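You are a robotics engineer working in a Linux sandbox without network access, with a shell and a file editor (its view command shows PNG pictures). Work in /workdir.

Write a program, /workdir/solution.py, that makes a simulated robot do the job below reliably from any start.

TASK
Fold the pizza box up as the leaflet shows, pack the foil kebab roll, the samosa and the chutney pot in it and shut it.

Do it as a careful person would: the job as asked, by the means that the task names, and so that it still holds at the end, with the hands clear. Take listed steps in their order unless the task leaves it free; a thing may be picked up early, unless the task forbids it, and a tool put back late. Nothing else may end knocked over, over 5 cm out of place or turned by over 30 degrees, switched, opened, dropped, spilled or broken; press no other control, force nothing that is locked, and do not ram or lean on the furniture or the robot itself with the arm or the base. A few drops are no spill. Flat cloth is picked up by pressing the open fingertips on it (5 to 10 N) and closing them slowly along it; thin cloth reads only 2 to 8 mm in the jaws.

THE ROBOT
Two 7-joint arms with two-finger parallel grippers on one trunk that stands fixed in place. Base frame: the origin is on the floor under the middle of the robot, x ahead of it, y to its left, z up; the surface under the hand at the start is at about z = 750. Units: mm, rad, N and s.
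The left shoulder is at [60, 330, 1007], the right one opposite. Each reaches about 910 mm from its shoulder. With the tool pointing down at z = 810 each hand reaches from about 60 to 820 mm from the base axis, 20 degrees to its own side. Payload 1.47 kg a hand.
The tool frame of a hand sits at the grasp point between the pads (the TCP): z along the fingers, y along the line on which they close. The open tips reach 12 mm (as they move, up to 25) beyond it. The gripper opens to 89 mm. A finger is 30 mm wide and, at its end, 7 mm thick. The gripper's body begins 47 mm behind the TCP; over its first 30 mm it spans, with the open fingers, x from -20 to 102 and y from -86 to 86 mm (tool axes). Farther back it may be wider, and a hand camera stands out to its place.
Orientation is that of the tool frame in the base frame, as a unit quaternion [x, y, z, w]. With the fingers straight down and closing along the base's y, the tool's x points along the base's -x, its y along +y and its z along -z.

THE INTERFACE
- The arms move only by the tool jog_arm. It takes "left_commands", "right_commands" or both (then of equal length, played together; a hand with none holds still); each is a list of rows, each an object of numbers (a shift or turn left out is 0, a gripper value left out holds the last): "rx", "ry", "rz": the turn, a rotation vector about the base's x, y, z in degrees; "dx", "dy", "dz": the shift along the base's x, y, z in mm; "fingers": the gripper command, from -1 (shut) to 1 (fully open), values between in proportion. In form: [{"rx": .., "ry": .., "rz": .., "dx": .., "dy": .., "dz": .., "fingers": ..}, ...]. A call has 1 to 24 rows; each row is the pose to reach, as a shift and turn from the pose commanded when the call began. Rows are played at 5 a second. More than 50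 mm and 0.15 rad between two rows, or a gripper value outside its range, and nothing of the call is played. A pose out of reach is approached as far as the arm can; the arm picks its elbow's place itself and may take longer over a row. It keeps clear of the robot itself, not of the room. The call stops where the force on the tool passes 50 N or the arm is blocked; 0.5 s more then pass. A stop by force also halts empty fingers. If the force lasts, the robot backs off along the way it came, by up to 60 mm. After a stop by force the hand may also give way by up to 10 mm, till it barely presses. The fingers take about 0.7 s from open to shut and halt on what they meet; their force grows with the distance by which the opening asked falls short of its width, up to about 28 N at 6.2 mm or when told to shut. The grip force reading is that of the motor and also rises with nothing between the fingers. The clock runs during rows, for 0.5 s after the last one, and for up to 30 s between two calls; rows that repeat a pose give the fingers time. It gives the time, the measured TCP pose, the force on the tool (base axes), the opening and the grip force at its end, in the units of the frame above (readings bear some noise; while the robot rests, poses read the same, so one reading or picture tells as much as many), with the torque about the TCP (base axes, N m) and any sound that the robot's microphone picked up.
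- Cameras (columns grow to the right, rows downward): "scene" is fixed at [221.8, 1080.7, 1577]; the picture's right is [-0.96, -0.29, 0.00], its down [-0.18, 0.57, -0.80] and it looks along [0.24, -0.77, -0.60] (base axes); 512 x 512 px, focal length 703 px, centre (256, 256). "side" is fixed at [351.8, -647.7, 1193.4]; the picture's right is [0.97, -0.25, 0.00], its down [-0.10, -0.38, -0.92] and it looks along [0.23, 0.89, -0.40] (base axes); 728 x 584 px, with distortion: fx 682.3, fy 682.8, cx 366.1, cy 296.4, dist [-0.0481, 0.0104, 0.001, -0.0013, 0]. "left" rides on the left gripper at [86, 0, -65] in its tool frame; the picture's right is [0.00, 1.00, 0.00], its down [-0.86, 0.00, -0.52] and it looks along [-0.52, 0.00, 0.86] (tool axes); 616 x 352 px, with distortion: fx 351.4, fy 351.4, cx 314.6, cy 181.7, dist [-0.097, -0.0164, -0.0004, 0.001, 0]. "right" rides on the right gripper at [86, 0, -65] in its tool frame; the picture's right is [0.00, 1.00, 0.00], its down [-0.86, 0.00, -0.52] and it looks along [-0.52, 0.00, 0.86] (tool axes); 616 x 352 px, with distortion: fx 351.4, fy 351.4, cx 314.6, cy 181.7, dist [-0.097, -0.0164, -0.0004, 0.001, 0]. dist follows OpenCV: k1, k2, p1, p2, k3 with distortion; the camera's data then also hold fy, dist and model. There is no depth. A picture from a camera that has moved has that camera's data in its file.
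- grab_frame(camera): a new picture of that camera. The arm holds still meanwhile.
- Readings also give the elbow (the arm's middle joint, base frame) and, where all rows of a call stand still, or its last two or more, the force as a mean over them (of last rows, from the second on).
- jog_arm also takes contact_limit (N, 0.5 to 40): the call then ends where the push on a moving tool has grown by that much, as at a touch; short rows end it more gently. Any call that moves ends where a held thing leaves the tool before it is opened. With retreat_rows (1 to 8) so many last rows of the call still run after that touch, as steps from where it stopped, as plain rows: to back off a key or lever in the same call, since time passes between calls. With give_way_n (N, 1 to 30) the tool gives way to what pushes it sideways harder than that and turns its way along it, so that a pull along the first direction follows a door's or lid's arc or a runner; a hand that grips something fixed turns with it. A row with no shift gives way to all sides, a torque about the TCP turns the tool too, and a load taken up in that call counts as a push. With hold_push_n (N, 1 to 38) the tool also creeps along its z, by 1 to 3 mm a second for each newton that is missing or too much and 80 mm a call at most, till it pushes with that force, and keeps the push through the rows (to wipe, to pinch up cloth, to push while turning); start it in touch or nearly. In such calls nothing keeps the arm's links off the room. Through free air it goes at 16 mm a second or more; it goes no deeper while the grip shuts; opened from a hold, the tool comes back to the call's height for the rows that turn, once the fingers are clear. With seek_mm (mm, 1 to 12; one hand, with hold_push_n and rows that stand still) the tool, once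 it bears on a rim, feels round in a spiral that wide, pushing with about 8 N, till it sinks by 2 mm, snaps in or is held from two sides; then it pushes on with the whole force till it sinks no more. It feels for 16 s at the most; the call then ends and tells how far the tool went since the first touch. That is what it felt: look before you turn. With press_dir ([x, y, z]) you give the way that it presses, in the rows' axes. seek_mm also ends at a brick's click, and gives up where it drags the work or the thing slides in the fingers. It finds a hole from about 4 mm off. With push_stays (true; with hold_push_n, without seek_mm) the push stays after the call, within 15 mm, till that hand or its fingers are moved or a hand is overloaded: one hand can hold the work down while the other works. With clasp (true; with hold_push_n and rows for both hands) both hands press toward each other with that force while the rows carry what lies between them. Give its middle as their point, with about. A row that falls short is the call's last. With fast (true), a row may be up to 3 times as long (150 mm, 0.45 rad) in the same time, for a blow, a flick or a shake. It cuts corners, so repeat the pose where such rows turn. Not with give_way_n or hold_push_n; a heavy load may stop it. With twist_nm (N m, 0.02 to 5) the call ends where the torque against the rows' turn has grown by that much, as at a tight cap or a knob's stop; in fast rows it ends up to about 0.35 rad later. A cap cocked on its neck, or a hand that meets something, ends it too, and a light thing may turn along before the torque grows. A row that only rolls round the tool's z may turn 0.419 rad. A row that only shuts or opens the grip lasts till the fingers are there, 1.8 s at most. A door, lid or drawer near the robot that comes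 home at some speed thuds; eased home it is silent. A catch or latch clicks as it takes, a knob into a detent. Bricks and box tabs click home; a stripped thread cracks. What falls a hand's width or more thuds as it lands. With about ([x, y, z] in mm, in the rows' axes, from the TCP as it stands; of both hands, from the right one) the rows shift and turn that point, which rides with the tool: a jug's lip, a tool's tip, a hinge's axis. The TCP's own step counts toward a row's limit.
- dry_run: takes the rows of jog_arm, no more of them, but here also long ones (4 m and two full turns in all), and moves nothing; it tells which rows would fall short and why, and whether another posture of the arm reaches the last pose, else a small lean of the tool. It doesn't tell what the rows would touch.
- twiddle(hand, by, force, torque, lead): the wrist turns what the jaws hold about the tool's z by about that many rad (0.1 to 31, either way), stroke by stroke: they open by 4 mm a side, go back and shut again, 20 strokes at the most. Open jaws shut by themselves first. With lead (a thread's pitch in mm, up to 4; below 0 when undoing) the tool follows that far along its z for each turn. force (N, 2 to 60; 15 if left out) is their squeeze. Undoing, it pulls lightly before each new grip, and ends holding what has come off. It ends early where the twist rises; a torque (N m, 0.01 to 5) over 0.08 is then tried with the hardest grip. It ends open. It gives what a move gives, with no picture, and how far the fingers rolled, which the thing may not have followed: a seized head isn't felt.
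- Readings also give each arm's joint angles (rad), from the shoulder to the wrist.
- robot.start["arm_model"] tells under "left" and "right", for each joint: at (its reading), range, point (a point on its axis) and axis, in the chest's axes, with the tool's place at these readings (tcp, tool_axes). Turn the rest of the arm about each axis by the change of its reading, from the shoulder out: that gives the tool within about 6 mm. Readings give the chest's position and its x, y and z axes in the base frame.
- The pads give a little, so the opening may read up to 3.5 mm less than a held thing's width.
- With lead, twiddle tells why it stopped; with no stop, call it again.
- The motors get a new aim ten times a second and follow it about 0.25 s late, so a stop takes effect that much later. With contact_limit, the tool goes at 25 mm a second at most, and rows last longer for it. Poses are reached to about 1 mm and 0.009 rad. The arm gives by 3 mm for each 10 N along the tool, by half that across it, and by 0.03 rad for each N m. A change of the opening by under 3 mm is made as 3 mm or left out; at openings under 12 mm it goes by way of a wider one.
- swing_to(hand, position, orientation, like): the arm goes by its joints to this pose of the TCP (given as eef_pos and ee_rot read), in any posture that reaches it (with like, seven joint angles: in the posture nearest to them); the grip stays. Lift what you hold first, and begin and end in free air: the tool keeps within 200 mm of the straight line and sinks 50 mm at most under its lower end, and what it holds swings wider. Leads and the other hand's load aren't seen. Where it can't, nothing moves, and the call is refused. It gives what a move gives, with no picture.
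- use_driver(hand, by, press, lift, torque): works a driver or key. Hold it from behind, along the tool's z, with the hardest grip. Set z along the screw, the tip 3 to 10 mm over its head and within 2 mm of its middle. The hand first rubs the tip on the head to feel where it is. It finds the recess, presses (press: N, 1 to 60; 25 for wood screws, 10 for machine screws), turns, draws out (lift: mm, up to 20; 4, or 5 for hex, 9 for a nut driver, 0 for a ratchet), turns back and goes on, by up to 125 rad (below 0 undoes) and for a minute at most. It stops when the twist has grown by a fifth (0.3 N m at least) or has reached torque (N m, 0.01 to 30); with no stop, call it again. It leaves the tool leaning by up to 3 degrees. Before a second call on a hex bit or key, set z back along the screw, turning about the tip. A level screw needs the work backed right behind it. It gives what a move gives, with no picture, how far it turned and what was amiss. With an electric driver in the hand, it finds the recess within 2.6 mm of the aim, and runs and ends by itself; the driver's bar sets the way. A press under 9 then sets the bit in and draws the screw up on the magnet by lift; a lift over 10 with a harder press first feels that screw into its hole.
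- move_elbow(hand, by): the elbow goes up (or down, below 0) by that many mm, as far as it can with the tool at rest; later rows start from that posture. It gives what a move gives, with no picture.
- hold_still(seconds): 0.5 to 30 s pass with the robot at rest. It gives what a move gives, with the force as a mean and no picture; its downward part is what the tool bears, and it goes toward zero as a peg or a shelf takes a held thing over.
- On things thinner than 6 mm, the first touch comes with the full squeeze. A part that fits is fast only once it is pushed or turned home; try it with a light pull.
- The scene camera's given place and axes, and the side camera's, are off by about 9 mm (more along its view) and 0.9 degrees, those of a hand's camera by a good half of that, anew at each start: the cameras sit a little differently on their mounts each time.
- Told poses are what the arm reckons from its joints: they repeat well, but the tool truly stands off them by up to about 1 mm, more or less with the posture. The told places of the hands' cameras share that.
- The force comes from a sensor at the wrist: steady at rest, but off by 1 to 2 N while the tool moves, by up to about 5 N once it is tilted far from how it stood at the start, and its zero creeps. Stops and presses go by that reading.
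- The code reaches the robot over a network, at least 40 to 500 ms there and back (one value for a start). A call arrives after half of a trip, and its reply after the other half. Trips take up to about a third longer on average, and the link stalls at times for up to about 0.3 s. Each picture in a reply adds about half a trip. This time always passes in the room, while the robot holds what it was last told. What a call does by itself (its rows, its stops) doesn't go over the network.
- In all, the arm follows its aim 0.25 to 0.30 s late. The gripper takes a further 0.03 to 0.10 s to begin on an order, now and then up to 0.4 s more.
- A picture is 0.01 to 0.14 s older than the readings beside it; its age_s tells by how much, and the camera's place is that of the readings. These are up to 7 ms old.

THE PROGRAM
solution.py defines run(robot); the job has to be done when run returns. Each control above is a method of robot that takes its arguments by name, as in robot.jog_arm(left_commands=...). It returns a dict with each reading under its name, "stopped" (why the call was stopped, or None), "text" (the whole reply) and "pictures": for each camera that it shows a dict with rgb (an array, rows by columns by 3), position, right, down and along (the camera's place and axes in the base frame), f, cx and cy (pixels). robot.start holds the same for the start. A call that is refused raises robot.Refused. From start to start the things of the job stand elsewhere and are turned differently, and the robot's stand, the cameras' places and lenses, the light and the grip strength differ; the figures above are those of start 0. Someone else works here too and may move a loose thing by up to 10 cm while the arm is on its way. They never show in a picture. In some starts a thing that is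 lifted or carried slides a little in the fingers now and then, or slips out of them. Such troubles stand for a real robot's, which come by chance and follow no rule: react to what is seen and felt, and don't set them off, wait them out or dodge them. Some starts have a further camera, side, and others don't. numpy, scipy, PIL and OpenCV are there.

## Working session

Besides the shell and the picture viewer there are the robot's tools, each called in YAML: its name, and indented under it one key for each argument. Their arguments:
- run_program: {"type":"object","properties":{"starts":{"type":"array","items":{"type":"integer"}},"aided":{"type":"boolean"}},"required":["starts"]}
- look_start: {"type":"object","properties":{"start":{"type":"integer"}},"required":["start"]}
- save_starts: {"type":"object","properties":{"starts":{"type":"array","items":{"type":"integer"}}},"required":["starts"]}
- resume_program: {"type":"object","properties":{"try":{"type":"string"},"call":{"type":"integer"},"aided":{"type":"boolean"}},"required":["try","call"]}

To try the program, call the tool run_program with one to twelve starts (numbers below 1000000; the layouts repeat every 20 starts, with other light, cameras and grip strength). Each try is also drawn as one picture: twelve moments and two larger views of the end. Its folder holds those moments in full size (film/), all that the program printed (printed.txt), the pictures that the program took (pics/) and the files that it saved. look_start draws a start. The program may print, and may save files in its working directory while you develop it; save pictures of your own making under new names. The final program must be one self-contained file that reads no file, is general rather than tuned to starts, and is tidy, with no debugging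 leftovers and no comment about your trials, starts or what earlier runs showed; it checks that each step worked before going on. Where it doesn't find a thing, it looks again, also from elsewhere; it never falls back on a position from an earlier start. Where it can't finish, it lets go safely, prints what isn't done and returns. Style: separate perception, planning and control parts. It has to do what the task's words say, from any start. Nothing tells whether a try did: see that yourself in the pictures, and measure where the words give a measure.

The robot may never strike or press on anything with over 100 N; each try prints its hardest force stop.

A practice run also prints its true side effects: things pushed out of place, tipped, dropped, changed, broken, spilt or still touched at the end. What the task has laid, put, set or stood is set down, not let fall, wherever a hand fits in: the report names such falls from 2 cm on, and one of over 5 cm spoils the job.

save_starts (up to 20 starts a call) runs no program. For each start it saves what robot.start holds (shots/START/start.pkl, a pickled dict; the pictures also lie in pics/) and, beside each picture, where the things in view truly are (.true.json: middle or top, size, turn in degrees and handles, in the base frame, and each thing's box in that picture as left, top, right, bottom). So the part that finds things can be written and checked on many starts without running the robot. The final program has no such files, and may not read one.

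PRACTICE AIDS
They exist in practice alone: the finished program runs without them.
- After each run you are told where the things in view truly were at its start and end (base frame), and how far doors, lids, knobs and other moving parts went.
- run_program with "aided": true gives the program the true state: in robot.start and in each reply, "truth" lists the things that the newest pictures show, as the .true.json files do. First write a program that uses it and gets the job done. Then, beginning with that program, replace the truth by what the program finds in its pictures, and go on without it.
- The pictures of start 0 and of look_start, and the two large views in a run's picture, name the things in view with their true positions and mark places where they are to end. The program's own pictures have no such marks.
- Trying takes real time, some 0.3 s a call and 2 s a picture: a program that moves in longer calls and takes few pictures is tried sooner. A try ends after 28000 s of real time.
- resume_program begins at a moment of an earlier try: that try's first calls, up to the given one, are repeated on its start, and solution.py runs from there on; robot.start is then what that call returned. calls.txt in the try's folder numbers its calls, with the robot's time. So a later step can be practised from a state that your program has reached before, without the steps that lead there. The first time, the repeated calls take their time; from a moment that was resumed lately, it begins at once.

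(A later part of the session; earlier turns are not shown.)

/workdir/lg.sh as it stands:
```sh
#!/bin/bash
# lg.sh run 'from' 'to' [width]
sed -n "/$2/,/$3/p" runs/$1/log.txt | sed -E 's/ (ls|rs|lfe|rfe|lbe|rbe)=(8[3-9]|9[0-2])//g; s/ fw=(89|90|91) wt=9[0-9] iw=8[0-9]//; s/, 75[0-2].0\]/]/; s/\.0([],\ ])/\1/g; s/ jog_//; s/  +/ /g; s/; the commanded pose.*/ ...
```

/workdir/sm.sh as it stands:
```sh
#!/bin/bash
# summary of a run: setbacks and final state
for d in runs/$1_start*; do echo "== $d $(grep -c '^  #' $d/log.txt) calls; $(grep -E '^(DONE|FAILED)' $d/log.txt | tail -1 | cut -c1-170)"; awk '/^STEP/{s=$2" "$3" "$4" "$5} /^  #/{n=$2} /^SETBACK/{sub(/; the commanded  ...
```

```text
truly, parts that move: pizza box inner wall turns from 90 (shut) to 0 (open) degrees: -0 at the start, -0 to -0 on the way, 0 at the end; pizza box wall top turns from 90 (shut) to 0 (open) degrees: -0 at the start, -0 to -0 on the way, 0 at the end; pizza box back wall turns from 90 (shut) to 0 (open) degrees: 0 at the start, -0.1 to 0.1 on the way, 0 at the end; pizza box front wall turns from 90 (shut) to 0 (open) degrees: -0 at the start, -0 to 0.1 on the way, -0 at the end; pizza box left back ear turns from 90 (shut) to 0 (open) degrees: 0 at the start, 0 to 0.1 on the way, 0.1 at the end; pizza box left side turns from 90 (shut) to 0 (open) degrees: 0 at the start, 0 to 97.3 on the way, 52.3 at the end; pizza box right front ear turns from 90 (shut) to 0 (open) degrees: -0 at the start, -76.9 to -0 on the way, -33.5 at the end; pizza box left front ear turns from 90 (shut) to 0 (open) degrees: -0 at the start, -0 to 0.1 on the way, 0.1 at the end
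Setback in the step 'fold the other side up': the right hand fell short of its aim
Setback in the step 'fold the other side up': the flap did not come up with the finger
Setback in the step 'fold the other side up': the right hand fell short of its aim
Not done: fold the other side up; fold the back ears in; fold the front ears in; stand the front wall up and roll it over; fold the lid's right wing up; fold the lid's flap up; fold the lid's left wing up; raise the lid; pack the foil kebab roll; pack the samosa; pack the chutney pot; shut the lid

start 34: the program ran to its end; ended at 1040 s after 583 calls; force stops 0; side effects: none; picture: runs/064_start34/film.png
truly, at the start (base frame, mm): pizza box middle [439.0, -134.0, 751.0], turned 19.0 degrees; foil kebab roll middle [678.0, -57.0, 764.0], turned -90.0 degrees; pizza box inside top [438.0, -133.0, 753.0], turned 19.0 degrees; samosa middle [635.0, 132.0, 764.0], turned 44.0 degrees; chutney pot middle [671.0, -293.0, 764.0], turned 99.0 degrees; pizza box lid middle [360.0, 94.0, 751.0], turned to 0.0 degrees (shut 90.0, open 0.0); pizza box right lid wing middle [461.0, 132.0, 751.0], turned to 0.0 degrees (shut 90.0, open 0.0); toothpick holder middle [379.0, -361.0, 764.0], turned -46.0 degrees; pizza box left front ear middle [367.0, -288.0, 751.0], turned to -0.0 degrees (shut 90.0, open 0.0); pizza box back wall middle [399.0, -18.0, 751.0], turned to -0.0 degrees (shut 90.0, open 0.0); holder cap middle [354.0, -384.0, 764.0], turned -49.0 degrees; pizza box lid flap middle [323.0, 201.0, 751.0], turned to 0.0 degrees (shut 90.0, open 0.0); pizza box left lid wing middle [257.0, 62.0, 751.0], turned to 0.0 degrees (shut 90.0, open 0.0); pizza box front wall middle [479.0, -251.0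, 751.0], turned to -0.0 degrees (shut 90.0, open 0.0); pizza box left side middle [327.0, -173.0, 751.0], turned to 0.0 degrees (shut 90.0, open 0.0); pizza box right back ear middle [511.0, 20.0, 751.0], turned to 0.0 degrees (shut 90.0, open 0.0)
truly, at the end (base frame, mm): pizza box middle [415.0, -41.0, 751.0], turned 9.0 degrees; foil kebab roll middle [450.0, -18.0, 767.0], turned -81.0 degrees; pizza box inside top [414.0, -39.0, 753.0], turned 9.0 degrees; samosa middle [376.0, 4.0, 767.0], turned -21.0 degrees; chutney pot middle [383.0, -68.0, 767.0], turned 18.0 degrees; pizza box wall top middle [429.0, -133.0, 804.0], turned to 93.4 degrees (shut 90.0, open 0.0); pizza box left front ear middle [367.0, -142.0, 778.0], turned to 89.6 degrees (shut 90.0, open 0.0); toothpick holder middle [379.0, -361.0, 764.0], turned -46.0 degrees; holder cap middle [354.0, -384.0, 764.0], turned -49.0 degrees; pizza box front wall middle [429.0, -136.0, 778.0], turned to 89.5 degrees (shut 90.0, open 0.0); pizza box inner wall middle [428.0, -129.0, 778.0], turned to 85.8 degrees (shut 90.0, open 0.0); pizza box lid flap middle [427.0, -122.0, 777.0], turned to 98.9 degrees (shut 90.0, open 0.0); pizza box left lid wing middle [328.0, -52.0, 781.0], turned to 88.0 degrees (shut 90.0, open 0.0); pizza box left side middle [324.0, -54.0, 778.0], turned to 89.9 degrees (shut 90.0, open 0.0); pizza box right front ear middle [490.0, -124.0, 778.0], turned to 89.6 degrees (shut 90.0, open 0.0); pizza box lid middle [414.0, -36.0, 802.0], turned to 91.4 degrees (shut 90.0, open 0.0)
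truly, parts that move: pizza box lid turns from 90 (shut) to 0 (open) degrees: 0 at the start, -1 to 91.4 on the way, 91.4 at the end; pizza box right lid wing turns from 90 (shut) to 0 (open) degrees: 0 at the start, 0 to 95.2 on the way, 88 at the end; pizza box left front ear turns from 90 (shut) to 0 (open) degrees: -0 at the start, -75.8 to 153.2 on the way, 89.6 at the end; pizza box back wall turns from 90 (shut) to 0 (open) degrees: -0 at the start, -0.2 to 90.5 on the way, 90.5 at the end; pizza box lid flap turns from 90 (shut) to 0 (open) degrees: 0 at the start, 0 to 170 on the way, 98.9 at the end; pizza box left lid wing turns from 90 (shut) to 0 (open) degrees: 0 at the start, -0.6 to 94.6 on the way, 88 at the end; pizza box front wall turns from 90 (shut) to 0 (open) degrees: -0 at the start, -0.1 to 90.6 on the way, 89.5 at the end; pizza box left side turns from 90 (shut) to 0 (open) degrees: 0 at the start, -0.1 to 160.2 on the way, 89.9 at the end
Setback in the step 'pack the samosa': the samosa is not in the fingers
The box is packed and shut.

start 33: the program ran to its end; ended at 702 s after 412 calls; force stops 0; side effects: none; picture: runs/064_start33/film.png
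truly, at the start (base frame, mm): pizza box middle [527.0, 47.0, 751.0], turned 20.0 degrees; foil kebab roll middle [748.0, -9.0, 764.0], turned 103.0 degrees; pizza box inside top [526.0, 48.0, 753.0], turned 20.0 degrees; samosa middle [692.0, 252.0, 764.0], turned -146.0 degrees; chutney pot middle [742.0, -124.0, 764.0], turned 102.0 degrees; pizza box left front ear middle [458.0, -109.0, 751.0], turned to -0.0 degrees (shut 90.0, open 0.0); toothpick holder middle [429.0, -261.0, 764.0], turned -46.0 degrees; pizza box left side middle [415.0, 6.0, 751.0], turned to 0.0 degrees (shut 90.0, open 0.0); pizza box front wall middle [569.0, -69.0, 751.0], turned to -0.0 degrees (shut 90.0, open 0.0); pizza box wall top middle [579.0, -97.0, 751.0], turned to -0.0 degrees (shut 90.0, open 0.0); holder cap middle [405.0, -284.0, 764.0], turned -49.0 degrees; pizza box inner wall middle [589.0, -125.0, 751.0], turned to -0.0 degrees (shut 90.0, open 0.0); pizza box lid middle [444.0, 274.0, 751.0], turned to 0.0 degrees (shut 90.0, open 0.0); pizza box left lid wing middle [341.0, 240.0, 751.0], turned to 0.0 degrees (shut 90.0, open 0.0); pizza box back wall middle [484.0, 163.0, 751.0], turned to 0.0 degrees (shut 90.0, open 0.0); pizza box left back ear middle [374.0, 122.0, 751.0], turned to 0.0 degrees (shut 90.0, open 0.0)
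truly, at the end (base frame, mm): pizza box middle [455.0, -61.0, 752.0], turned 1.0 degrees; foil kebab roll middle [748.0, -9.0, 764.0], turned 103.0 degrees; pizza box inside top [455.0, -60.0, 753.0], turned 1.0 degrees; samosa middle [692.0, 252.0, 764.0], turned -146.0 degrees; chutney pot middle [742.0, -124.0, 764.0], turned 102.0 degrees; pizza box wall top middle [456.0, -155.0, 804.0], turned to 93.7 degrees (shut 90.0, open 0.0); holder cap middle [405.0, -284.0, 764.0], turned -49.0 degrees; pizza box left front ear middle [394.0, -155.0, 778.0], turned to 89.6 degrees (shut 90.0, open 0.0); toothpick holder middle [429.0, -261.0, 764.0], turned -46.0 degrees; pizza box lid flap middle [452.0, 268.0, 773.0], turned to 98.9 degrees (shut 90.0, open 0.0); pizza box front wall middle [456.0, -158.0, 778.0], turned to 89.5 degrees (shut 90.0, open 0.0); pizza box inner wall middle [456.0, -151.0, 778.0], turned to 85.5 degrees (shut 90.0, open 0.0); pizza box left lid wing middle [345.0, 182.0, 752.0], turned to 0.4 degrees (shut 90.0, open 0.0); pizza box left side middle [364.0, -62.0, 778.0], turned to 90.0 degrees (shut 90.0, open 0.0); curry plate middle [446.0, -417.0, 764.0], turned -50.0 degrees; pizza box right front ear middle [518.0, -154.0, 778.0], turned to 89.6 degrees (shut 90.0, open 0.0)
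truly, parts that move: pizza box left front ear turns from 90 (shut) to 0 (open) degrees: -0 at the start, -76.6 to 152 on the way, 89.6 at the end; pizza box left side turns from 90 (shut) to 0 (open) degrees: 0 at the start, 0 to 160.5 on the way, 90 at the end; pizza box front wall turns from 90 (shut) to 0 (open) degrees: -0 at the start, -0.2 to 90.6 on the way, 89.5 at the end; pizza box wall top turns from 90 (shut) to 0 (open) degrees: -0 at the start, -0 to 97.3 on the way, 93.7 at the end; pizza box inner wall turns from 90 (shut) to 0 (open) degrees: -0 at the start, -0 to 109.5 on the way, 85.5 at the end; pizza box lid turns from 90 (shut) to 0 (open) degrees: 0 at the start, -0.3 to 0.1 on the way, 0 at the end; pizza box left lid wing turns from 90 (shut) to 0 (open) degrees: 0 at the start, 0 to 0.4 on the way, 0.4 at the end; pizza box back wall turns from 90 (shut) to 0 (open) degrees: 0 at the start, -0.2 to 0.3 on the way, -0 at the end
Setback in the step 'fold the lid's left wing up': stopped in row 10 (right hand): the arm was blocked; the commanded pose is now the measured one
Setback in the step 'fold the lid's left wing up': stopped in row 10 (right hand): the arm was blocked; the commanded pose is now the measured one
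Setback in the step 'fold the lid's left wing up': stopped in row 10 (right hand): the arm was blocked; the commanded pose is now the measured one
Not done: fold the lid's left wing up; raise the lid; pack the foil kebab roll; pack the samosa; pack the chutney pot; shut the lid

start 35: the program ran to its end; ended at 781 s after 436 calls; force stops 0; side effects: none; picture: runs/064_start35/film.png
truly, at the start (base frame, mm): pizza box middle [506.0, 89.0, 751.0], turned 8.0 degrees; foil kebab roll middle [718.0, 14.0, 764.0], turned -97.0 degrees; pizza box inside top [505.0, 91.0, 753.0], turned 8.0 degrees; samosa middle [740.0, 167.0, 764.0], turned -163.0 degrees; chutney pot middle [685.0, -120.0, 764.0], turned -36.0 degrees; pizza box left front ear middle [406.0, -49.0, 751.0], turned to -0.0 degrees (shut 90.0, open 0.0); toothpick holder middle [429.0, -211.0, 764.0], turned -46.0 degrees; pizza box left back ear middle [371.0, 193.0, 751.0], turned to 0.0 degrees (shut 90.0, open 0.0); pizza box back wall middle [488.0, 211.0, 751.0], turned to 0.0 degrees (shut 90.0, open 0.0); holder cap middle [404.0, -234.0, 764.0], turned -49.0 degrees; pizza box left side middle [389.0, 72.0, 751.0], turned to 0.0 degrees (shut 90.0, open 0.0); pizza box inner wall middle [532.0, -92.0, 751.0], turned to -0.0 degrees (shut 90.0, open 0.0); pizza box wall top middle [528.0, -63.0, 751.0], turned to -0.0 degrees (shut 90.0, open 0.0); pizza box left lid wing middle [364.0, 316.0, 751.0], turned to 0.0 degrees (shut 90.0, open 0.0); pizza box front wall middle [523.0, -33.0, 751.0], turned to -0.0 degrees (shut 90.0, open 0.0); pizza box lid middle [471.0, 328.0, 751.0], turned to 0.0 degrees (shut 90.0, open 0.0)
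truly, at the end (base frame, mm): pizza box middle [470.0, -35.0, 752.0], turned 0.0 degrees; foil kebab roll middle [718.0, 14.0, 764.0], turned -97.0 degrees; pizza box inside top [470.0, -33.0, 753.0], turned 0.0 degrees; samosa middle [740.0, 167.0, 764.0], turned -163.0 degrees; chutney pot middle [685.0, -120.0, 764.0], turned -36.0 degrees; holder cap middle [404.0, -234.0, 764.0], turned -49.0 degrees; toothpick holder middle [429.0, -211.0, 764.0], turned -46.0 degrees; pizza box lid flap middle [469.0, 294.0, 773.0], turned to 98.9 degrees (shut 90.0, open 0.0); pizza box wall top middle [471.0, -128.0, 804.0], turned to 93.8 degrees (shut 90.0, open 0.0); pizza box left front ear middle [408.0, -129.0, 778.0], turned to 89.6 degrees (shut 90.0, open 0.0); pizza box left lid wing middle [361.0, 209.0, 752.0], turned to 0.3 degrees (shut 90.0, open 0.0); curry plate middle [446.0, -367.0, 764.0], turned -50.0 degrees; pizza box front wall middle [471.0, -132.0, 778.0], turned to 89.5 degrees (shut 90.0, open 0.0); pizza box inner wall middle [470.0, -125.0, 778.0], turned to 85.4 degrees (shut 90.0, open 0.0); jug lid middle [632.0, -452.0, 970.0], turned 28.0 degrees; pizza box lid middle [469.0, 206.0, 751.0], turned to 0.0 degrees (shut 90.0, open 0.0)
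truly, parts that move: pizza box left front ear turns from 90 (shut) to 0 (open) degrees: -0 at the start, -75.8 to 152.5 on the way, 89.6 at the end; pizza box left back ear turns from 90 (shut) to 0 (open) degrees: 0 at the start, -75.8 to 152.6 on the way, 86 at the end; pizza box back wall turns from 90 (shut) to 0 (open) degrees: 0 at the start, -0.1 to 0.3 on the way, -0.1 at the end; pizza box left side turns from 90 (shut) to 0 (open) degrees: 0 at the start, 0 to 160.2 on the way, 89.9 at the end; pizza box inner wall turns from 90 (shut) to 0 (open) degrees: -0 at the start, -0 to 109.7 on the way, 85.4 at the end; pizza box wall top turns from 90 (shut) to 0 (open) degrees: -0 at the start, -0 to 97 on the way, 93.8 at the end; pizza box left lid wing turns from 90 (shut) to 0 (open) degrees: 0 at the start, 0 to 0.3 on the way, 0.3 at the end; pizza box front wall turns from 90 (shut) to 0 (open) degrees: -0 at the start, -0.1 to 90.6 on the way, 89.5 at the end
Setback in the step 'fold the lid's left wing up': stopped in row 10 (right hand): the arm was blocked; the commanded pose is now the measured one
Setback in the step 'fold the lid's left wing up': stopped in row 10 (right hand): the arm was blocked; the commanded pose is now the measured one
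Setback in the step 'fold the lid's left wing up': stopped in row 10 (right hand): the arm was blocked; the commanded pose is now the measured one
Not done: fold the lid's left wing up; raise the lid; pack the foil kebab roll; pack the samosa; pack the chutney pot; shut the lid

start 36: the program ran to its end; ended at 208 s after 108 calls; force stops 0; side effects: none; picture: runs/064_start36/film.png
truly, at the start (base frame, mm): pizza box middle [477.0, -36.0, 751.0], turned 24.0 degrees; foil kebab roll middle [684.0, -2.0, 764.0], turned 77.0 degrees; pizza box inside top [476.0, -34.0, 753.0], turned 24.0 degrees; samosa middle [639.0, 243.0, 764.0], turned 158.0 degrees; chutney pot middle [695.0, -126.0, 764.0], turned -148.0 degrees; pizza box left front ear middle [418.0, -196.0, 751.0], turned to -0.0 degrees (shut 90.0, open 0.0); pizza box front wall middle [527.0, -149.0, 751.0], turned to -0.0 degrees (shut 90.0, open 0.0); pizza box left side middle [369.0, -83.0, 751.0], turned to 0.0 degrees (shut 90.0, open 0.0); pizza box wall top middle [539.0, -176.0, 751.0], turned to -0.0 degrees (shut 90.0, open 0.0); toothpick holder middle [379.0, -261.0, 764.0], turned -46.0 degrees; pizza box inner wall middle [550.0, -203.0, 751.0], turned to -0.0 degrees (shut 90.0, open 0.0); pizza box lid middle [380.0, 185.0, 751.0], turned to 0.0 degrees (shut 90.0, open 0.0); holder cap middle [355.0, -284.0, 764.0], turned -49.0 degrees; pizza box right lid wing middle [477.0, 232.0, 751.0], turned to 0.0 degrees (shut 90.0, open 0.0); peach saucer middle [545.0, -295.0, 761.0], turned -90.0 degrees; pizza box lid flap middle [334.0, 289.0, 751.0], turned to 0.0 degrees (shut 90.0, open 0.0)
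truly, at the end (base frame, mm): pizza box middle [500.0, -26.0, 751.0], turned 23.0 degrees; foil kebab roll middle [693.0, 3.0, 764.0], turned 85.0 degrees; pizza box inside top [499.0, -24.0, 753.0], turned 23.0 degrees; samosa middle [639.0, 243.0, 764.0], turned 158.0 degrees; chutney pot middle [697.0, -128.0, 764.0], turned -149.0 degrees; holder cap middle [355.0, -284.0, 764.0], turned -49.0 degrees; toothpick holder middle [379.0, -261.0, 764.0], turned -46.0 degrees; pizza box lid flap middle [359.0, 300.0, 752.0], turned to 0.0 degrees (shut 90.0, open 0.0); pizza box left front ear middle [450.0, -181.0, 773.0], turned to -0.0 degrees (shut 90.0, open 0.0); curry plate middle [396.0, -417.0, 764.0], turned -50.0 degrees; jug lid middle [582.0, -502.0, 970.0], turned 28.0 degrees; pizza box lid middle [404.0, 195.0, 751.0], turned to -0.0 degrees (shut 90.0, open 0.0); pizza box left lid wing middle [303.0, 156.0, 752.0], turned to 0.0 degrees (shut 90.0, open 0.0); pizza box left side middle [401.0, -69.0, 773.0], turned to 54.2 degrees (shut 90.0, open 0.0); pizza box right lid wing middle [502.0, 241.0, 752.0], turned to 0.1 degrees (shut 90.0, open 0.0); peach saucer middle [545.0, -295.0, 761.0], turned -90.0 degrees
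truly, parts that move: pizza box left front ear turns from 90 (shut) to 0 (open) degrees: -0 at the start, -0 to -0 on the way, -0 at the end; pizza box front wall turns from 90 (shut) to 0 (open) degrees: -0 at the start, -0 to -0 on the way, -0 at the end; pizza box left side turns from 90 (shut) to 0 (open) degrees: 0 at the start, 0 to 102.2 on the way, 54.2 at the end; pizza box wall top turns from 90 (shut) to 0 (open) degrees: -0 at the start, -0 to -0 on the way, 0 at the end; pizza box inner wall turns from 90 (shut) to 0 (open) degrees: -0 at the start, -0 to -0 on the way, 0 at the end; pizza box lid turns from 90 (shut) to 0 (open) degrees: 0 at the start, -0.1 to 0 on the way, -0 at the end; pizza box right lid wing turns from 90 (shut) to 0 (open) degrees: 0 at the start, 0 to 0.1 on the way, 0.1 at the end; pizza box lid flap turns from 90 (shut) to 0 (open) degrees: 0 at the start, 0 to 0 on the way, 0 at the end
Setback in the step 'fold one side up': the left hand fell short of its aim
Setback in the step 'fold one side up': the flap did not come up with the finger
Setback in the step 'fold one side up': the flap did not come up with the finger
Not done: fold one side up; fold the other side up; fold the back ears in; fold the front ears in; stand the front wall up and roll it over; fold the lid's right wing up; fold the lid's flap up; fold the lid's left wing up; raise the lid; pack the foil kebab roll; pack the samosa; pack the chutney pot; shut the lid

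start 37: the program ran to its end; ended at 719 s after 426 calls; force stops 0; side effects: none; picture: runs/064_start37/film.png
truly, at the start (base frame, mm): pizza box middle [481.0, 61.0, 751.0], turned 13.0 degrees; foil kebab roll middle [668.0, 46.0, 764.0], turned -98.0 degrees; pizza box inside top [481.0, 63.0, 753.0], turned 13.0 degrees; samosa middle [663.0, 188.0, 764.0], turned 109.0 degrees; chutney pot middle [646.0, -177.0, 764.0], turned 106.0 degrees; tumbler middle [630.0, 395.0, 796.0], turned -90.0 degrees; pizza box right lid wing middle [532.0, 324.0, 751.0], turned to 0.0 degrees (shut 90.0, open 0.0); pizza box lid middle [427.0, 296.0, 751.0], turned to 0.0 degrees (shut 90.0, open 0.0); pizza box left front ear middle [394.0, -85.0, 751.0], turned to -0.0 degrees (shut 90.0, open 0.0); pizza box right back ear middle [569.0, 207.0, 751.0], turned to 0.0 degrees (shut 90.0, open 0.0); pizza box inner wall middle [522.0, -117.0, 751.0], turned to -0.0 degrees (shut 90.0, open 0.0); toothpick holder middle [379.0, -261.0, 764.0], turned -46.0 degrees; pizza box wall top middle [515.0, -88.0, 751.0], turned to -0.0 degrees (shut 90.0, open 0.0); pizza box front wall middle [509.0, -59.0, 751.0], turned to -0.0 degrees (shut 90.0, open 0.0); pizza box lid flap middle [402.0, 407.0, 751.0], turned to 0.0 degrees (shut 90.0, open 0.0); holder cap middle [354.0, -284.0, 764.0], turned -49.0 degrees
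truly, at the end (base frame, mm): pizza box middle [416.0, 73.0, 751.0], turned 4.0 degrees; foil kebab roll middle [668.0, 46.0, 764.0], turned -98.0 degrees; pizza box inside top [416.0, 75.0, 753.0], turned 4.0 degrees; samosa middle [663.0, 188.0, 764.0], turned 109.0 degrees; chutney pot middle [646.0, -177.0, 764.0], turned 106.0 degrees; holder cap middle [354.0, -284.0, 764.0], turned -49.0 degrees; toothpick holder middle [379.0, -261.0, 764.0], turned -46.0 degrees; pizza box left lid wing middle [291.0, 310.0, 752.0], turned to 0.0 degrees (shut 90.0, open 0.0); pizza box lid middle [399.0, 314.0, 752.0], turned to -0.1 degrees (shut 90.0, open 0.0); pizza box left back ear middle [347.0, 164.0, 778.0], turned to 85.5 degrees (shut 90.0, open 0.0); pizza box lid flap middle [391.0, 427.0, 752.0], turned to 0.0 degrees (shut 90.0, open 0.0); curry plate middle [396.0, -417.0, 764.0], turned -50.0 degrees; jug lid middle [582.0, -502.0, 970.0], turned 28.0 degrees; pizza box back wall middle [407.0, 196.0, 752.0], turned to 0.1 degrees (shut 90.0, open 0.0); pizza box wall top middle [425.0, -56.0, 797.0], turned to 33.2 degrees (shut 90.0, open 0.0); pizza box right back ear middle [471.0, 173.0, 778.0], turned to 86.0 degrees (shut 90.0, open 0.0)
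truly, parts that move: pizza box right lid wing turns from 90 (shut) to 0 (open) degrees: 0 at the start, 0 to 0.1 on the way, 0 at the end; pizza box lid turns from 90 (shut) to 0 (open) degrees: 0 at the start, -0.3 to 0.2 on the way, -0.1 at the end; pizza box left front ear turns from 90 (shut) to 0 (open) degrees: -0 at the start, -74.3 to 150.9 on the way, 87.2 at the end; pizza box right back ear turns from 90 (shut) to 0 (open) degrees: 0 at the start, -75.1 to 152.8 on the way, 86 at the end; pizza box inner wall turns from 90 (shut) to 0 (open) degrees: -0 at the start, -0 to 136.3 on the way, 80.4 at the end; pizza box wall top turns from 90 (shut) to 0 (open) degrees: -0 at the start, -0 to 61.7 on the way, 33.2 at the end; pizza box front wall turns from 90 (shut) to 0 (open) degrees: -0 at the start, -0.1 to 90.6 on the way, 51.8 at the end; pizza box lid flap turns from 90 (shut) to 0 (open) degrees: 0 at the start, 0 to 0 on the way, 0 at the end
Setback in the step 'stand the front wall up and roll it over': stopped in row 1 (right hand): the force on the tool changed by as much as was asked; the commanded pose now lies on the row's line, as far along as the tool got
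Setback in the step 'stand the front wall up and roll it over': the flap's end was not where it was seen
Setback in the step 'stand the front wall up and roll it over': the flap's end was not where it was seen
Not done: stand the front wall up and roll it over; fold the lid's right wing up; fold the lid's flap up; fold the lid's left wing up; raise the lid; pack the foil kebab roll; pack the samosa; pack the chutney pot; shut the lid

start 38: the program ran to its end; ended at 158 s after 74 calls; force stops 0; side effects: none; picture: runs/064_start38/film.png
truly, at the start (base frame, mm): pizza box middle [582.0, -84.0, 751.0], turned 23.0 degrees; foil kebab roll middle [781.0, -116.0, 764.0], turned 100.0 degrees; pizza box inside top [582.0, -82.0, 753.0], turned 23.0 degrees; samosa middle [757.0, 78.0, 764.0], turned -158.0 degrees; chutney pot middle [788.0, -232.0, 764.0], turned -94.0 degrees; pizza box lid middle [489.0, 139.0, 751.0], turned to 0.0 degrees (shut 90.0, open 0.0); pizza box left lid wing middle [389.0, 101.0, 751.0], turned to 0.0 degrees (shut 90.0, open 0.0); pizza box lid flap middle [446.0, 244.0, 751.0], turned to 0.0 degrees (shut 90.0, open 0.0); pizza box back wall middle [535.0, 30.0, 751.0], turned to -0.0 degrees (shut 90.0, open 0.0); pizza box left back ear middle [426.0, -16.0, 751.0], turned to 0.0 degrees (shut 90.0, open 0.0); pizza box right lid wing middle [588.0, 184.0, 751.0], turned to 0.0 degrees (shut 90.0, open 0.0); toothpick holder middle [479.0, -311.0, 764.0], turned -46.0 degrees; pizza box left side middle [473.0, -129.0, 751.0], turned to 0.0 degrees (shut 90.0, open 0.0); holder cap middle [454.0, -334.0, 764.0], turned -49.0 degrees; pizza box left front ear middle [521.0, -242.0, 751.0], turned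 to -0.0 degrees (shut 90.0, open 0.0); pizza box right back ear middle [644.0, 75.0, 751.0], turned to 0.0 degrees (shut 90.0, open 0.0)
truly, at the end (base frame, mm): pizza box middle [580.0, -83.0, 751.0], turned 23.0 degrees; foil kebab roll middle [781.0, -116.0, 764.0], turned 100.0 degrees; pizza box inside top [579.0, -82.0, 753.0], turned 23.0 degrees; samosa middle [757.0, 78.0, 764.0], turned -158.0 degrees; chutney pot middle [788.0, -232.0, 764.0], turned -94.0 degrees; holder cap middle [454.0, -334.0, 764.0], turned -49.0 degrees; toothpick holder middle [479.0, -311.0, 764.0], turned -46.0 degrees; pizza box lid flap middle [444.0, 244.0, 751.0], turned to 0.0 degrees (shut 90.0, open 0.0); pizza box left front ear middle [518.0, -242.0, 752.0], turned to -0.0 degrees (shut 90.0, open 0.0); pizza box left side middle [471.0, -129.0, 752.0], turned to 0.1 degrees (shut 90.0, open 0.0); pizza box left lid wing middle [386.0, 101.0, 752.0], turned to -0.0 degrees (shut 90.0, open 0.0); curry plate middle [496.0, -467.0, 764.0], turned -50.0 degrees; pizza box lid middle [487.0, 139.0, 752.0], turned to -0.0 degrees (shut 90.0, open 0.0); pizza box left back ear middle [424.0, -16.0, 752.0], turned to 0.1 degrees (shut 90.0, open 0.0); pizza box right lid wing middle [586.0, 184.0, 752.0], turned to 0.0 degrees (shut 90.0, open 0.0); pizza box front wall middle [627.0, -197.0, 752.0], turned to 0.0 degrees (shut 90.0, open 0.0)
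truly, parts that move: pizza box lid turns from 90 (shut) to 0 (open) degrees: 0 at the start, 0 to 0 on the way, -0 at the end; pizza box left lid wing turns from 90 (shut) to 0 (open) degrees: 0 at the start, 0 to 0 on the way, -0 at the end; pizza box lid flap turns from 90 (shut) to 0 (open) degrees: 0 at the start, 0 to 0 on the way, 0 at the end; pizza box back wall turns from 90 (shut) to 0 (open) degrees: -0 at the start, -0 to -0 on the way, 0 at the end; pizza box left back ear turns from 90 (shut) to 0 (open) degrees: 0 at the start, 0 to 0.1 on the way, 0.1 at the end; pizza box right lid wing turns from 90 (shut) to 0 (open) degrees: 0 at the start, 0 to 0 on the way, 0 at the end; pizza box left side turns from 90 (shut) to 0 (open) degrees: 0 at the start, 0 to 0.1 on the way, 0.1 at the end; pizza box left front ear turns from 90 (shut) to 0 (open) degrees: -0 at the start, -0 to -0 on the way, -0 at the end
Setback in the step 'fold one side up': stopped in row 10 (left hand): the arm was blocked; the commanded pose is now the measured one
Setback in the step 'fold one side up': stopped in row 10 (left hand): the arm was blocked; the commanded pose is now the measured one
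Setback in the step 'fold one side up': stopped in row 10 (left hand): the arm was blocked; the commanded pose is now the measured one
Not done: fold one side up; fold the other side up; fold the back ears in; fold the front ears in; stand the front wall up and roll it over; fold the lid's right wing up; fold the lid's flap up; fold the lid's left wing up; raise the lid; pack the foil kebab roll; pack the samosa; pack the chutney pot; shut the lid

start 39: the program ran to its end; ended at 665 s after 387 calls; force stops 0; side effects: none; picture: runs/064_start39/film.png
truly, at the start (base frame, mm): pizza box middle [465.0, 43.0, 751.0], turned 25.0 degrees; foil kebab roll middle [687.0, 94.0, 764.0], turned -80.0 degrees; pizza box inside top [464.0, 44.0, 753.0], turned 25.0 degrees; samosa middle [615.0, 278.0, 764.0], turned 127.0 degrees; chutney pot middle [689.0, -121.0, 764.0], turned -179.0 degrees; pizza box right back ear middle [519.0, 204.0, 751.0], turned to 0.0 degrees (shut 90.0, open 0.0); pizza box back wall middle [412.0, 154.0, 751.0], turned to -0.0 degrees (shut 90.0, open 0.0); pizza box right lid wing middle [458.0, 310.0, 751.0], turned to 0.0 degrees (shut 90.0, open 0.0); pizza box lid middle [361.0, 261.0, 751.0], turned to 0.0 degrees (shut 90.0, open 0.0); pizza box right side middle [571.0, 93.0, 751.0], turned to -0.0 degrees (shut 90.0, open 0.0); pizza box left back ear middle [306.0, 103.0, 751.0], turned to 0.0 degrees (shut 90.0, open 0.0); toothpick holder middle [379.0, -211.0, 764.0], turned -46.0 degrees; pizza box left lid wing middle [262.0, 218.0, 751.0], turned to 0.0 degrees (shut 90.0, open 0.0); pizza box left front ear middle [410.0, -118.0, 751.0], turned to -0.0 degrees (shut 90.0, open 0.0); holder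 cap middle [354.0, -234.0, 764.0], turned -49.0 degrees; pizza box lid flap middle [313.0, 363.0, 751.0], turned to 0.0 degrees (shut 90.0, open 0.0)
truly, at the end (base frame, mm): pizza box middle [448.0, -51.0, 752.0], turned 0.0 degrees; foil kebab roll middle [687.0, 94.0, 764.0], turned -80.0 degrees; pizza box inside top [448.0, -49.0, 753.0], turned 0.0 degrees; samosa middle [615.0, 278.0, 764.0], turned 127.0 degrees; chutney pot middle [689.0, -121.0, 764.0], turned -179.0 degrees; holder cap middle [354.0, -234.0, 764.0], turned -49.0 degrees; pizza box wall top middle [448.0, -144.0, 804.0], turned to 93.7 degrees (shut 90.0, open 0.0); toothpick holder middle [379.0, -211.0, 764.0], turned -46.0 degrees; jug lid middle [582.0, -452.0, 970.0], turned 28.0 degrees; pizza box lid flap middle [447.0, 279.0, 773.0], turned to 99.1 degrees (shut 90.0, open 0.0); pizza box left front ear middle [386.0, -144.0, 778.0], turned to 89.6 degrees (shut 90.0, open 0.0); curry plate middle [396.0, -367.0, 764.0], turned -50.0 degrees; pizza box front wall middle [448.0, -147.0, 778.0], turned to 89.5 degrees (shut 90.0, open 0.0); pizza box inner wall middle [448.0, -140.0, 778.0], turned to 85.5 degrees (shut 90.0, open 0.0); pizza box left lid wing middle [339.0, 194.0, 752.0], turned to 0.3 degrees (shut 90.0, open 0.0); pizza box right front ear middle [510.0, -144.0, 778.0], turned to 89.6 degrees (shut 90.0, open 0.0)
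truly, parts that move: pizza box right back ear turns from 90 (shut) to 0 (open) degrees: 0 at the start, -75.1 to 154 on the way, 86.7 at the end; pizza box back wall turns from 90 (shut) to 0 (open) degrees: -0 at the start, -0.1 to 0.3 on the way, -0.1 at the end; pizza box right lid wing turns from 90 (shut) to 0 (open) degrees: 0 at the start, 0 to 94.5 on the way, 46.3 at the end; pizza box lid turns from 90 (shut) to 0 (open) degrees: 0 at the start, -0.3 to 0.1 on the way, 0.1 at the end; pizza box right side turns from 90 (shut) to 0 (open) degrees: -0 at the start, -0 to 160 on the way, 90 at the end; pizza box left back ear turns from 90 (shut) to 0 (open) degrees: 0 at the start, -75.7 to 150.7 on the way, 85.1 at the end; pizza box left lid wing turns from 90 (shut) to 0 (open) degrees: 0 at the start, 0 to 0.3 on the way, 0.3 at the end; pizza box left front ear turns from 90 (shut) to 0 (open) degrees: -0 at the start, -75.8 to 152.8 on the way, 89.6 at the end
Setback in the step 'fold the lid's left wing up': swing_to was refused: it found no way there; nothing moved
Setback in the step 'fold the lid's left wing up': the left hand cannot reach [293. 209. 944.]
Setback in the step 'fold the lid's left wing up': the left hand cannot reach [293. 209. 944.]
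Not done: fold the lid's left wing up; raise the lid; pack the foil kebab roll; pack the samosa; pack the chutney pot; shut the lid

start 21: the program ran to its end; ended at 936 s after 583 calls; force stops 0; side effects: none; picture: runs/064_start21/film.png
truly, at the start (base frame, mm): pizza box middle [376.0, 47.0, 751.0], turned 10.0 degrees; foil kebab roll middle [610.0, -5.0, 764.0], turned -96.0 degrees; pizza box inside top [376.0, 48.0, 753.0], turned 10.0 degrees; samosa middle [550.0, 303.0, 764.0], turned 11.0 degrees; chutney pot middle [626.0, -111.0, 764.0], turned -73.0 degrees; pizza box wall top middle [403.0, -104.0, 751.0], turned to -0.0 degrees (shut 90.0, open 0.0); pizza box inner wall middle [409.0, -133.0, 751.0], turned to -0.0 degrees (shut 90.0, open 0.0); pizza box front wall middle [398.0, -74.0, 751.0], turned to -0.0 degrees (shut 90.0, open 0.0); pizza box right front ear middle [514.0, -53.0, 751.0], turned to -0.0 degrees (shut 90.0, open 0.0); peach saucer middle [495.0, -245.0, 761.0], turned -90.0 degrees; toothpick holder middle [329.0, -211.0, 764.0], turned -46.0 degrees; pizza box left front ear middle [282.0, -95.0, 751.0], turned to -0.0 degrees (shut 90.0, open 0.0); holder cap middle [304.0, -234.0, 764.0], turned -49.0 degrees; pizza box right side middle [492.0, 68.0, 751.0], turned to 0.0 degrees (shut 90.0, open 0.0); pizza box back wall middle [354.0, 168.0, 751.0], turned to 0.0 degrees (shut 90.0, open 0.0); pizza box right back ear middle [470.0, 189.0, 751.0], turned to 0.0 degrees (shut 90.0, open 0.0)
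truly, at the end (base frame, mm): pizza box middle [392.0, -55.0, 751.0], turned 6.0 degrees; foil kebab roll middle [427.0, -29.0, 767.0], turned -83.0 degrees; pizza box inside top [392.0, -53.0, 753.0], turned 6.0 degrees; samosa middle [355.0, -9.0, 767.0], turned -24.0 degrees; chutney pot middle [362.0, -82.0, 767.0], turned 173.0 degrees; jug lid middle [532.0, -452.0, 970.0], turned 28.0 degrees; pizza box wall top middle [403.0, -148.0, 804.0], turned to 93.5 degrees (shut 90.0, open 0.0); holder cap middle [304.0, -234.0, 764.0], turned -49.0 degrees; toothpick holder middle [329.0, -211.0, 764.0], turned -46.0 degrees; pizza box left front ear middle [341.0, -155.0, 778.0], turned to 89.6 degrees (shut 90.0, open 0.0); pizza box front wall middle [403.0, -151.0, 778.0], turned to 89.5 degrees (shut 90.0, open 0.0); curry plate middle [346.0, -367.0, 764.0], turned -50.0 degrees; pizza box inner wall middle [402.0, -144.0, 778.0], turned to 85.7 degrees (shut 90.0, open 0.0); pizza box lid flap middle [401.0, -137.0, 777.0], turned to 99.0 degrees (shut 90.0, open 0.0); water jug middle [510.0, -464.0, 859.0], turned 28.0 degrees; pizza box right front ear middle [464.0, -141.0, 778.0], turned to 89.6 degrees (shut 90.0, open 0.0)
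truly, parts that move: pizza box wall top turns from 90 (shut) to 0 (open) degrees: -0 at the start, -0 to 97.4 on the way, 93.5 at the end; pizza box inner wall turns from 90 (shut) to 0 (open) degrees: -0 at the start, -0 to 109.8 on the way, 85.7 at the end; pizza box front wall turns from 90 (shut) to 0 (open) degrees: -0 at the start, -0.2 to 90.5 on the way, 89.5 at the end; pizza box right front ear turns from 90 (shut) to 0 (open) degrees: -0 at the start, -76.1 to 153.2 on the way, 89.6 at the end; pizza box left front ear turns from 90 (shut) to 0 (open) degrees: -0 at the start, -75.7 to 151.3 on the way, 89.6 at the end; pizza box right side turns from 90 (shut) to 0 (open) degrees: 0 at the start, 0 to 160.3 on the way, 89.9 at the end; pizza box back wall turns from 90 (shut) to 0 (open) degrees: 0 at the start, -0.1 to 90.5 on the way, 90.5 at the end; pizza box right back ear turns from 90 (shut) to 0 (open) degrees: 0 at the start, -76 to 154.9 on the way, 90 at the end
Setback in the step 'shut the lid': stopped in row 8 (left hand): the arm was blocked (arm near the other arm); the commanded pose is now the measured one
The box is packed and shut.

start 25: the program ran to its end; ended at 668 s after 334 calls; force stops 0; side effects: none; picture: runs/064_start25/film.png
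truly, at the start (base frame, mm): pizza box middle [582.0, 154.0, 751.0], turned 32.0 degrees; foil kebab roll middle [801.0, 7.0, 764.0], turned -83.0 degrees; pizza box inside top [581.0, 155.0, 753.0], turned 32.0 degrees; samosa middle [788.0, 146.0, 764.0], turned 152.0 degrees; chutney pot middle [665.0, -122.0, 764.0], turned -65.0 degrees; pizza box back wall middle [516.0, 258.0, 751.0], turned to 0.0 degrees (shut 90.0, open 0.0); toothpick holder middle [479.0, -211.0, 764.0], turned -46.0 degrees; holder cap middle [454.0, -234.0, 764.0], turned -49.0 degrees; pizza box left back ear middle [416.0, 194.0, 751.0], turned to 0.0 degrees (shut 90.0, open 0.0); pizza box lid middle [452.0, 358.0, 751.0], turned to 0.0 degrees (shut 90.0, open 0.0); pizza box left lid wing middle [359.0, 303.0, 751.0], turned to 0.0 degrees (shut 90.0, open 0.0); pizza box left side middle [482.0, 91.0, 751.0], turned to 0.0 degrees (shut 90.0, open 0.0); pizza box right back ear middle [616.0, 321.0, 751.0], turned to 0.0 degrees (shut 90.0, open 0.0); pizza box right lid wing middle [542.0, 418.0, 751.0], turned to 0.0 degrees (shut 90.0, open 0.0); pizza box right side middle [681.0, 217.0, 751.0], turned to -0.0 degrees (shut 90.0, open 0.0); curry plate middle [496.0, -367.0, 764.0], turned -50.0 degrees
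truly, at the end (base frame, mm): pizza box middle [507.0, 159.0, 751.0], turned 0.0 degrees; foil kebab roll middle [801.0, 7.0, 764.0], turned -83.0 degrees; pizza box inside top [507.0, 161.0, 753.0], turned 0.0 degrees; samosa middle [788.0, 146.0, 764.0], turned 152.0 degrees; chutney pot middle [665.0, -122.0, 764.0], turned -65.0 degrees; pizza box left back ear middle [445.0, 254.0, 778.0], turned to 87.5 degrees (shut 90.0, open 0.0); holder cap middle [454.0, -234.0, 764.0], turned -49.0 degrees; pizza box left lid wing middle [399.0, 404.0, 752.0], turned to 0.0 degrees (shut 90.0, open 0.0); toothpick holder middle [479.0, -211.0, 764.0], turned -46.0 degrees; pizza box left side middle [416.0, 159.0, 778.0], turned to 89.9 degrees (shut 90.0, open 0.0); curry plate middle [496.0, -367.0, 764.0], turned -50.0 degrees; pizza box back wall middle [507.0, 282.0, 751.0], turned to -0.0 degrees (shut 90.0, open 0.0); pizza box lid middle [507.0, 400.0, 751.0], turned to 0.0 degrees (shut 90.0, open 0.0); pizza box right back ear middle [569.0, 253.0, 778.0], turned to 89.3 degrees (shut 90.0, open 0.0); jug lid middle [682.0, -452.0, 970.0], turned 28.0 degrees; pizza box lid flap middle [507.0, 514.0, 752.0], turned to 0.0 degrees (shut 90.0, open 0.0)
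truly, parts that move: pizza box back wall turns from 90 (shut) to 0 (open) degrees: 0 at the start, -0.1 to 0.2 on the way, -0 at the end; pizza box left back ear turns from 90 (shut) to 0 (open) degrees: 0 at the start, -73.4 to 155.4 on the way, 87.5 at the end; pizza box lid turns from 90 (shut) to 0 (open) degrees: 0 at the start, -0.2 to 0 on the way, 0 at the end; pizza box left lid wing turns from 90 (shut) to 0 (open) degrees: 0 at the start, 0 to 0 on the way, 0 at the end; pizza box left side turns from 90 (shut) to 0 (open) degrees: 0 at the start, 0 to 159.5 on the way, 89.9 at the end; pizza box right back ear turns from 90 (shut) to 0 (open) degrees: 0 at the start, -75.3 to 158.4 on the way, 89.3 at the end; pizza box right lid wing turns from 90 (shut) to 0 (open) degrees: 0 at the start, 0 to 0.1 on the way, 0.1 at the end; pizza box right side turns from 90 (shut) to 0 (open) degrees: -0 at the start, -0 to 160.1 on the way, 89.9 at the end
Setback in the step 'stand the front wall up and roll it over': the finger slipped off the flap's end
Setback in the step 'stand the front wall up and roll it over': the flap's end was not where it was seen
Setback in the step 'stand the front wall up and roll it over': the flap's end was not where it was seen
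Not done: stand the front wall up and roll it over; fold the lid's right wing up; fold the lid's flap up; fold the lid's left wing up; raise the lid; pack the foil kebab roll; pack the samosa; pack the chutney pot; shut the lid
```

```bash
cd /workdir && ./sm.sh 064 | grep -v "^   " | cut -c1-60 | head -0; ./lg.sh 064_start22 'STEP fold the lid.s left' 'SETBACK' 210 | tail -4;  ./lg.sh 064_start38 'STEP fold one' 'SETBACK' 210 | tail -4; ./lg.sh 064_start34 'STEP fold the lid.s left' 'DONE' 210 | sed -n 6,10p; python3 t13.py 064 | awk '/^(left|right|front|flap)/{printf "\n%s: ",$0;next}{printf "%s P%s N%s br%s lat%s r%s s%s%s; ",$1,substr($2,2),$8,$4,$6,$13,$15,$16}'
```

```text
 # 356 646.6 r [470.7 188.3 874.4] F[-0.5 0. 0. ] g0.0/20.2 [[455, -59] 0 lf=99 rlw=48]
 # 357 650.9 r [470.7 189. 784.1] F[-0.7 0.3 0.1] g0.0/20.1 [[455, -59] 0 lf=99 rlw=48]
 # 358 654.1 r [466.2 186.8 781.6] F[-1.3 -0.3 2.5] g0.0/20.5 [[455, -59] 0 lf=99 rlw=48] stopped in row 10 (right hand): the arm was blocked
SETBACK stopped in row 10 (right hand): the arm was blocked
 # 21 44.7 l [600.1 -73.7 874.9] F[ 0.2 -0.3 0.3] g0.0/15.9 [[582, -84] 23 ]
 # 22 49.1 l [599.3 -73.1 784.9] F[ 0. -0.1 0.5] g0.0/15.7 [[582, -84] 23 ]
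 # 23 52.4 l [593.8 -73.7 781. ] F[-2.2 0.9 3.6] g0.0/16 [[581, -83] 23 ] stopped in row 10 (left hand): the arm was blocked
SETBACK stopped in row 10 (left hand): the arm was blocked
 # 352 648.7 swin r [411.4 133.9 948.3] F[0.4 0.9 1.8] g0.0/19.7 [[414, -117] 4 lf=99 rlw=47]
FIT 41 q=0.94 err -0.6 1 0.1 rlw=46/46.8 lf=99/99.2
 # 354 650.7 r [410.5 132.1 873.7] F[0.7 0.8 2.2] g0.0/19.5 [[414, -117] 4 lf=99 rlw=47]
 # 355 655 r [410.6 132.1 783.6] F[0.9 0.9 2. ] g0.0/19.3 [[414, -117] 4 lf=99 rlw=47]
 # 356 657.8 r [407.6 130.5 780.1] F[11.6 -0.6 35.5] g0.0/18.3 [[414, -117] 4 lf=99 rlw=47]

front wall: 21 P22.5 N35.9 br6.1 lat-0.5 r0.21 s1; 22 P22.5 N34.8 br7.3 lat-1.7 r0.25 s1; 25 P23.1 N35.7 br7.4 lat-1.7 r0.24 s0; 25 P NN0 brbr0 latlat0 rratio sslid0; 29 P23.3 N34.0 br7.6 lat-0.5 r0.24 s1; 33 P23.4 N35.2 br6.5 lat-2.1 r0.23 s0; 34 P22.3 N36.7 br6.9 lat-0.8 r0.21 s1; 35 P21.9 N34.2 br6.2 lat-1.0 r0.22 s1; 37 P23.0 N36.0 br6.2 lat-0.4 r0.21 s1; 39 P22.5 N34.3 br6.2 lat-1.8 r0.23 s0; 
right wing: 21 P23.0 N37.4 br9.2 lat0.1 r0.27 s0; 22 P24.0 N36.7 br9.0 lat0.2 r0.26 s0; 29 P24.3 N35.5 br8.9 lat2.3 r0.27 s0; 33 P23.7 N37.1 br10.6 lat0.9 r0.30 s0; 34 P21.3 N35.2 br7.3 lat2.7 r0.23 s0; 35 P23.3 N36.0 br8.2 lat1.8 r0.25 s0; 39 P23.0 N37.2 br9.0 lat0.2 r0.26 s0; 
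flap: 21 P22.7 N36.2 br13.0 lat-0.7 r0.37 s0; 22 P22.5 N35.7 br10.6 lat-1.8 r0.32 s0; 29 P22.9 N35.5 br11.1 lat-2.3 r0.34 s0; 33 P23.5 N36.9 br10.9 lat0.4 r0.31 s0; 34 P23.8 N36.2 br9.2 lat-1.5 r0.27 s0; 35 P22.1 N36.5 br11.5 lat-1.4 r0.33 s0; 39 P24.1 N36.9 br12.2 lat-0.1 r0.35 s0; 
left wing: 21 P26.6 N34.6 br11.6 lat2.6 r0.38 s0; 34 P22.2 N35.6 br11.0 lat1.4 r0.34 s0; 
```

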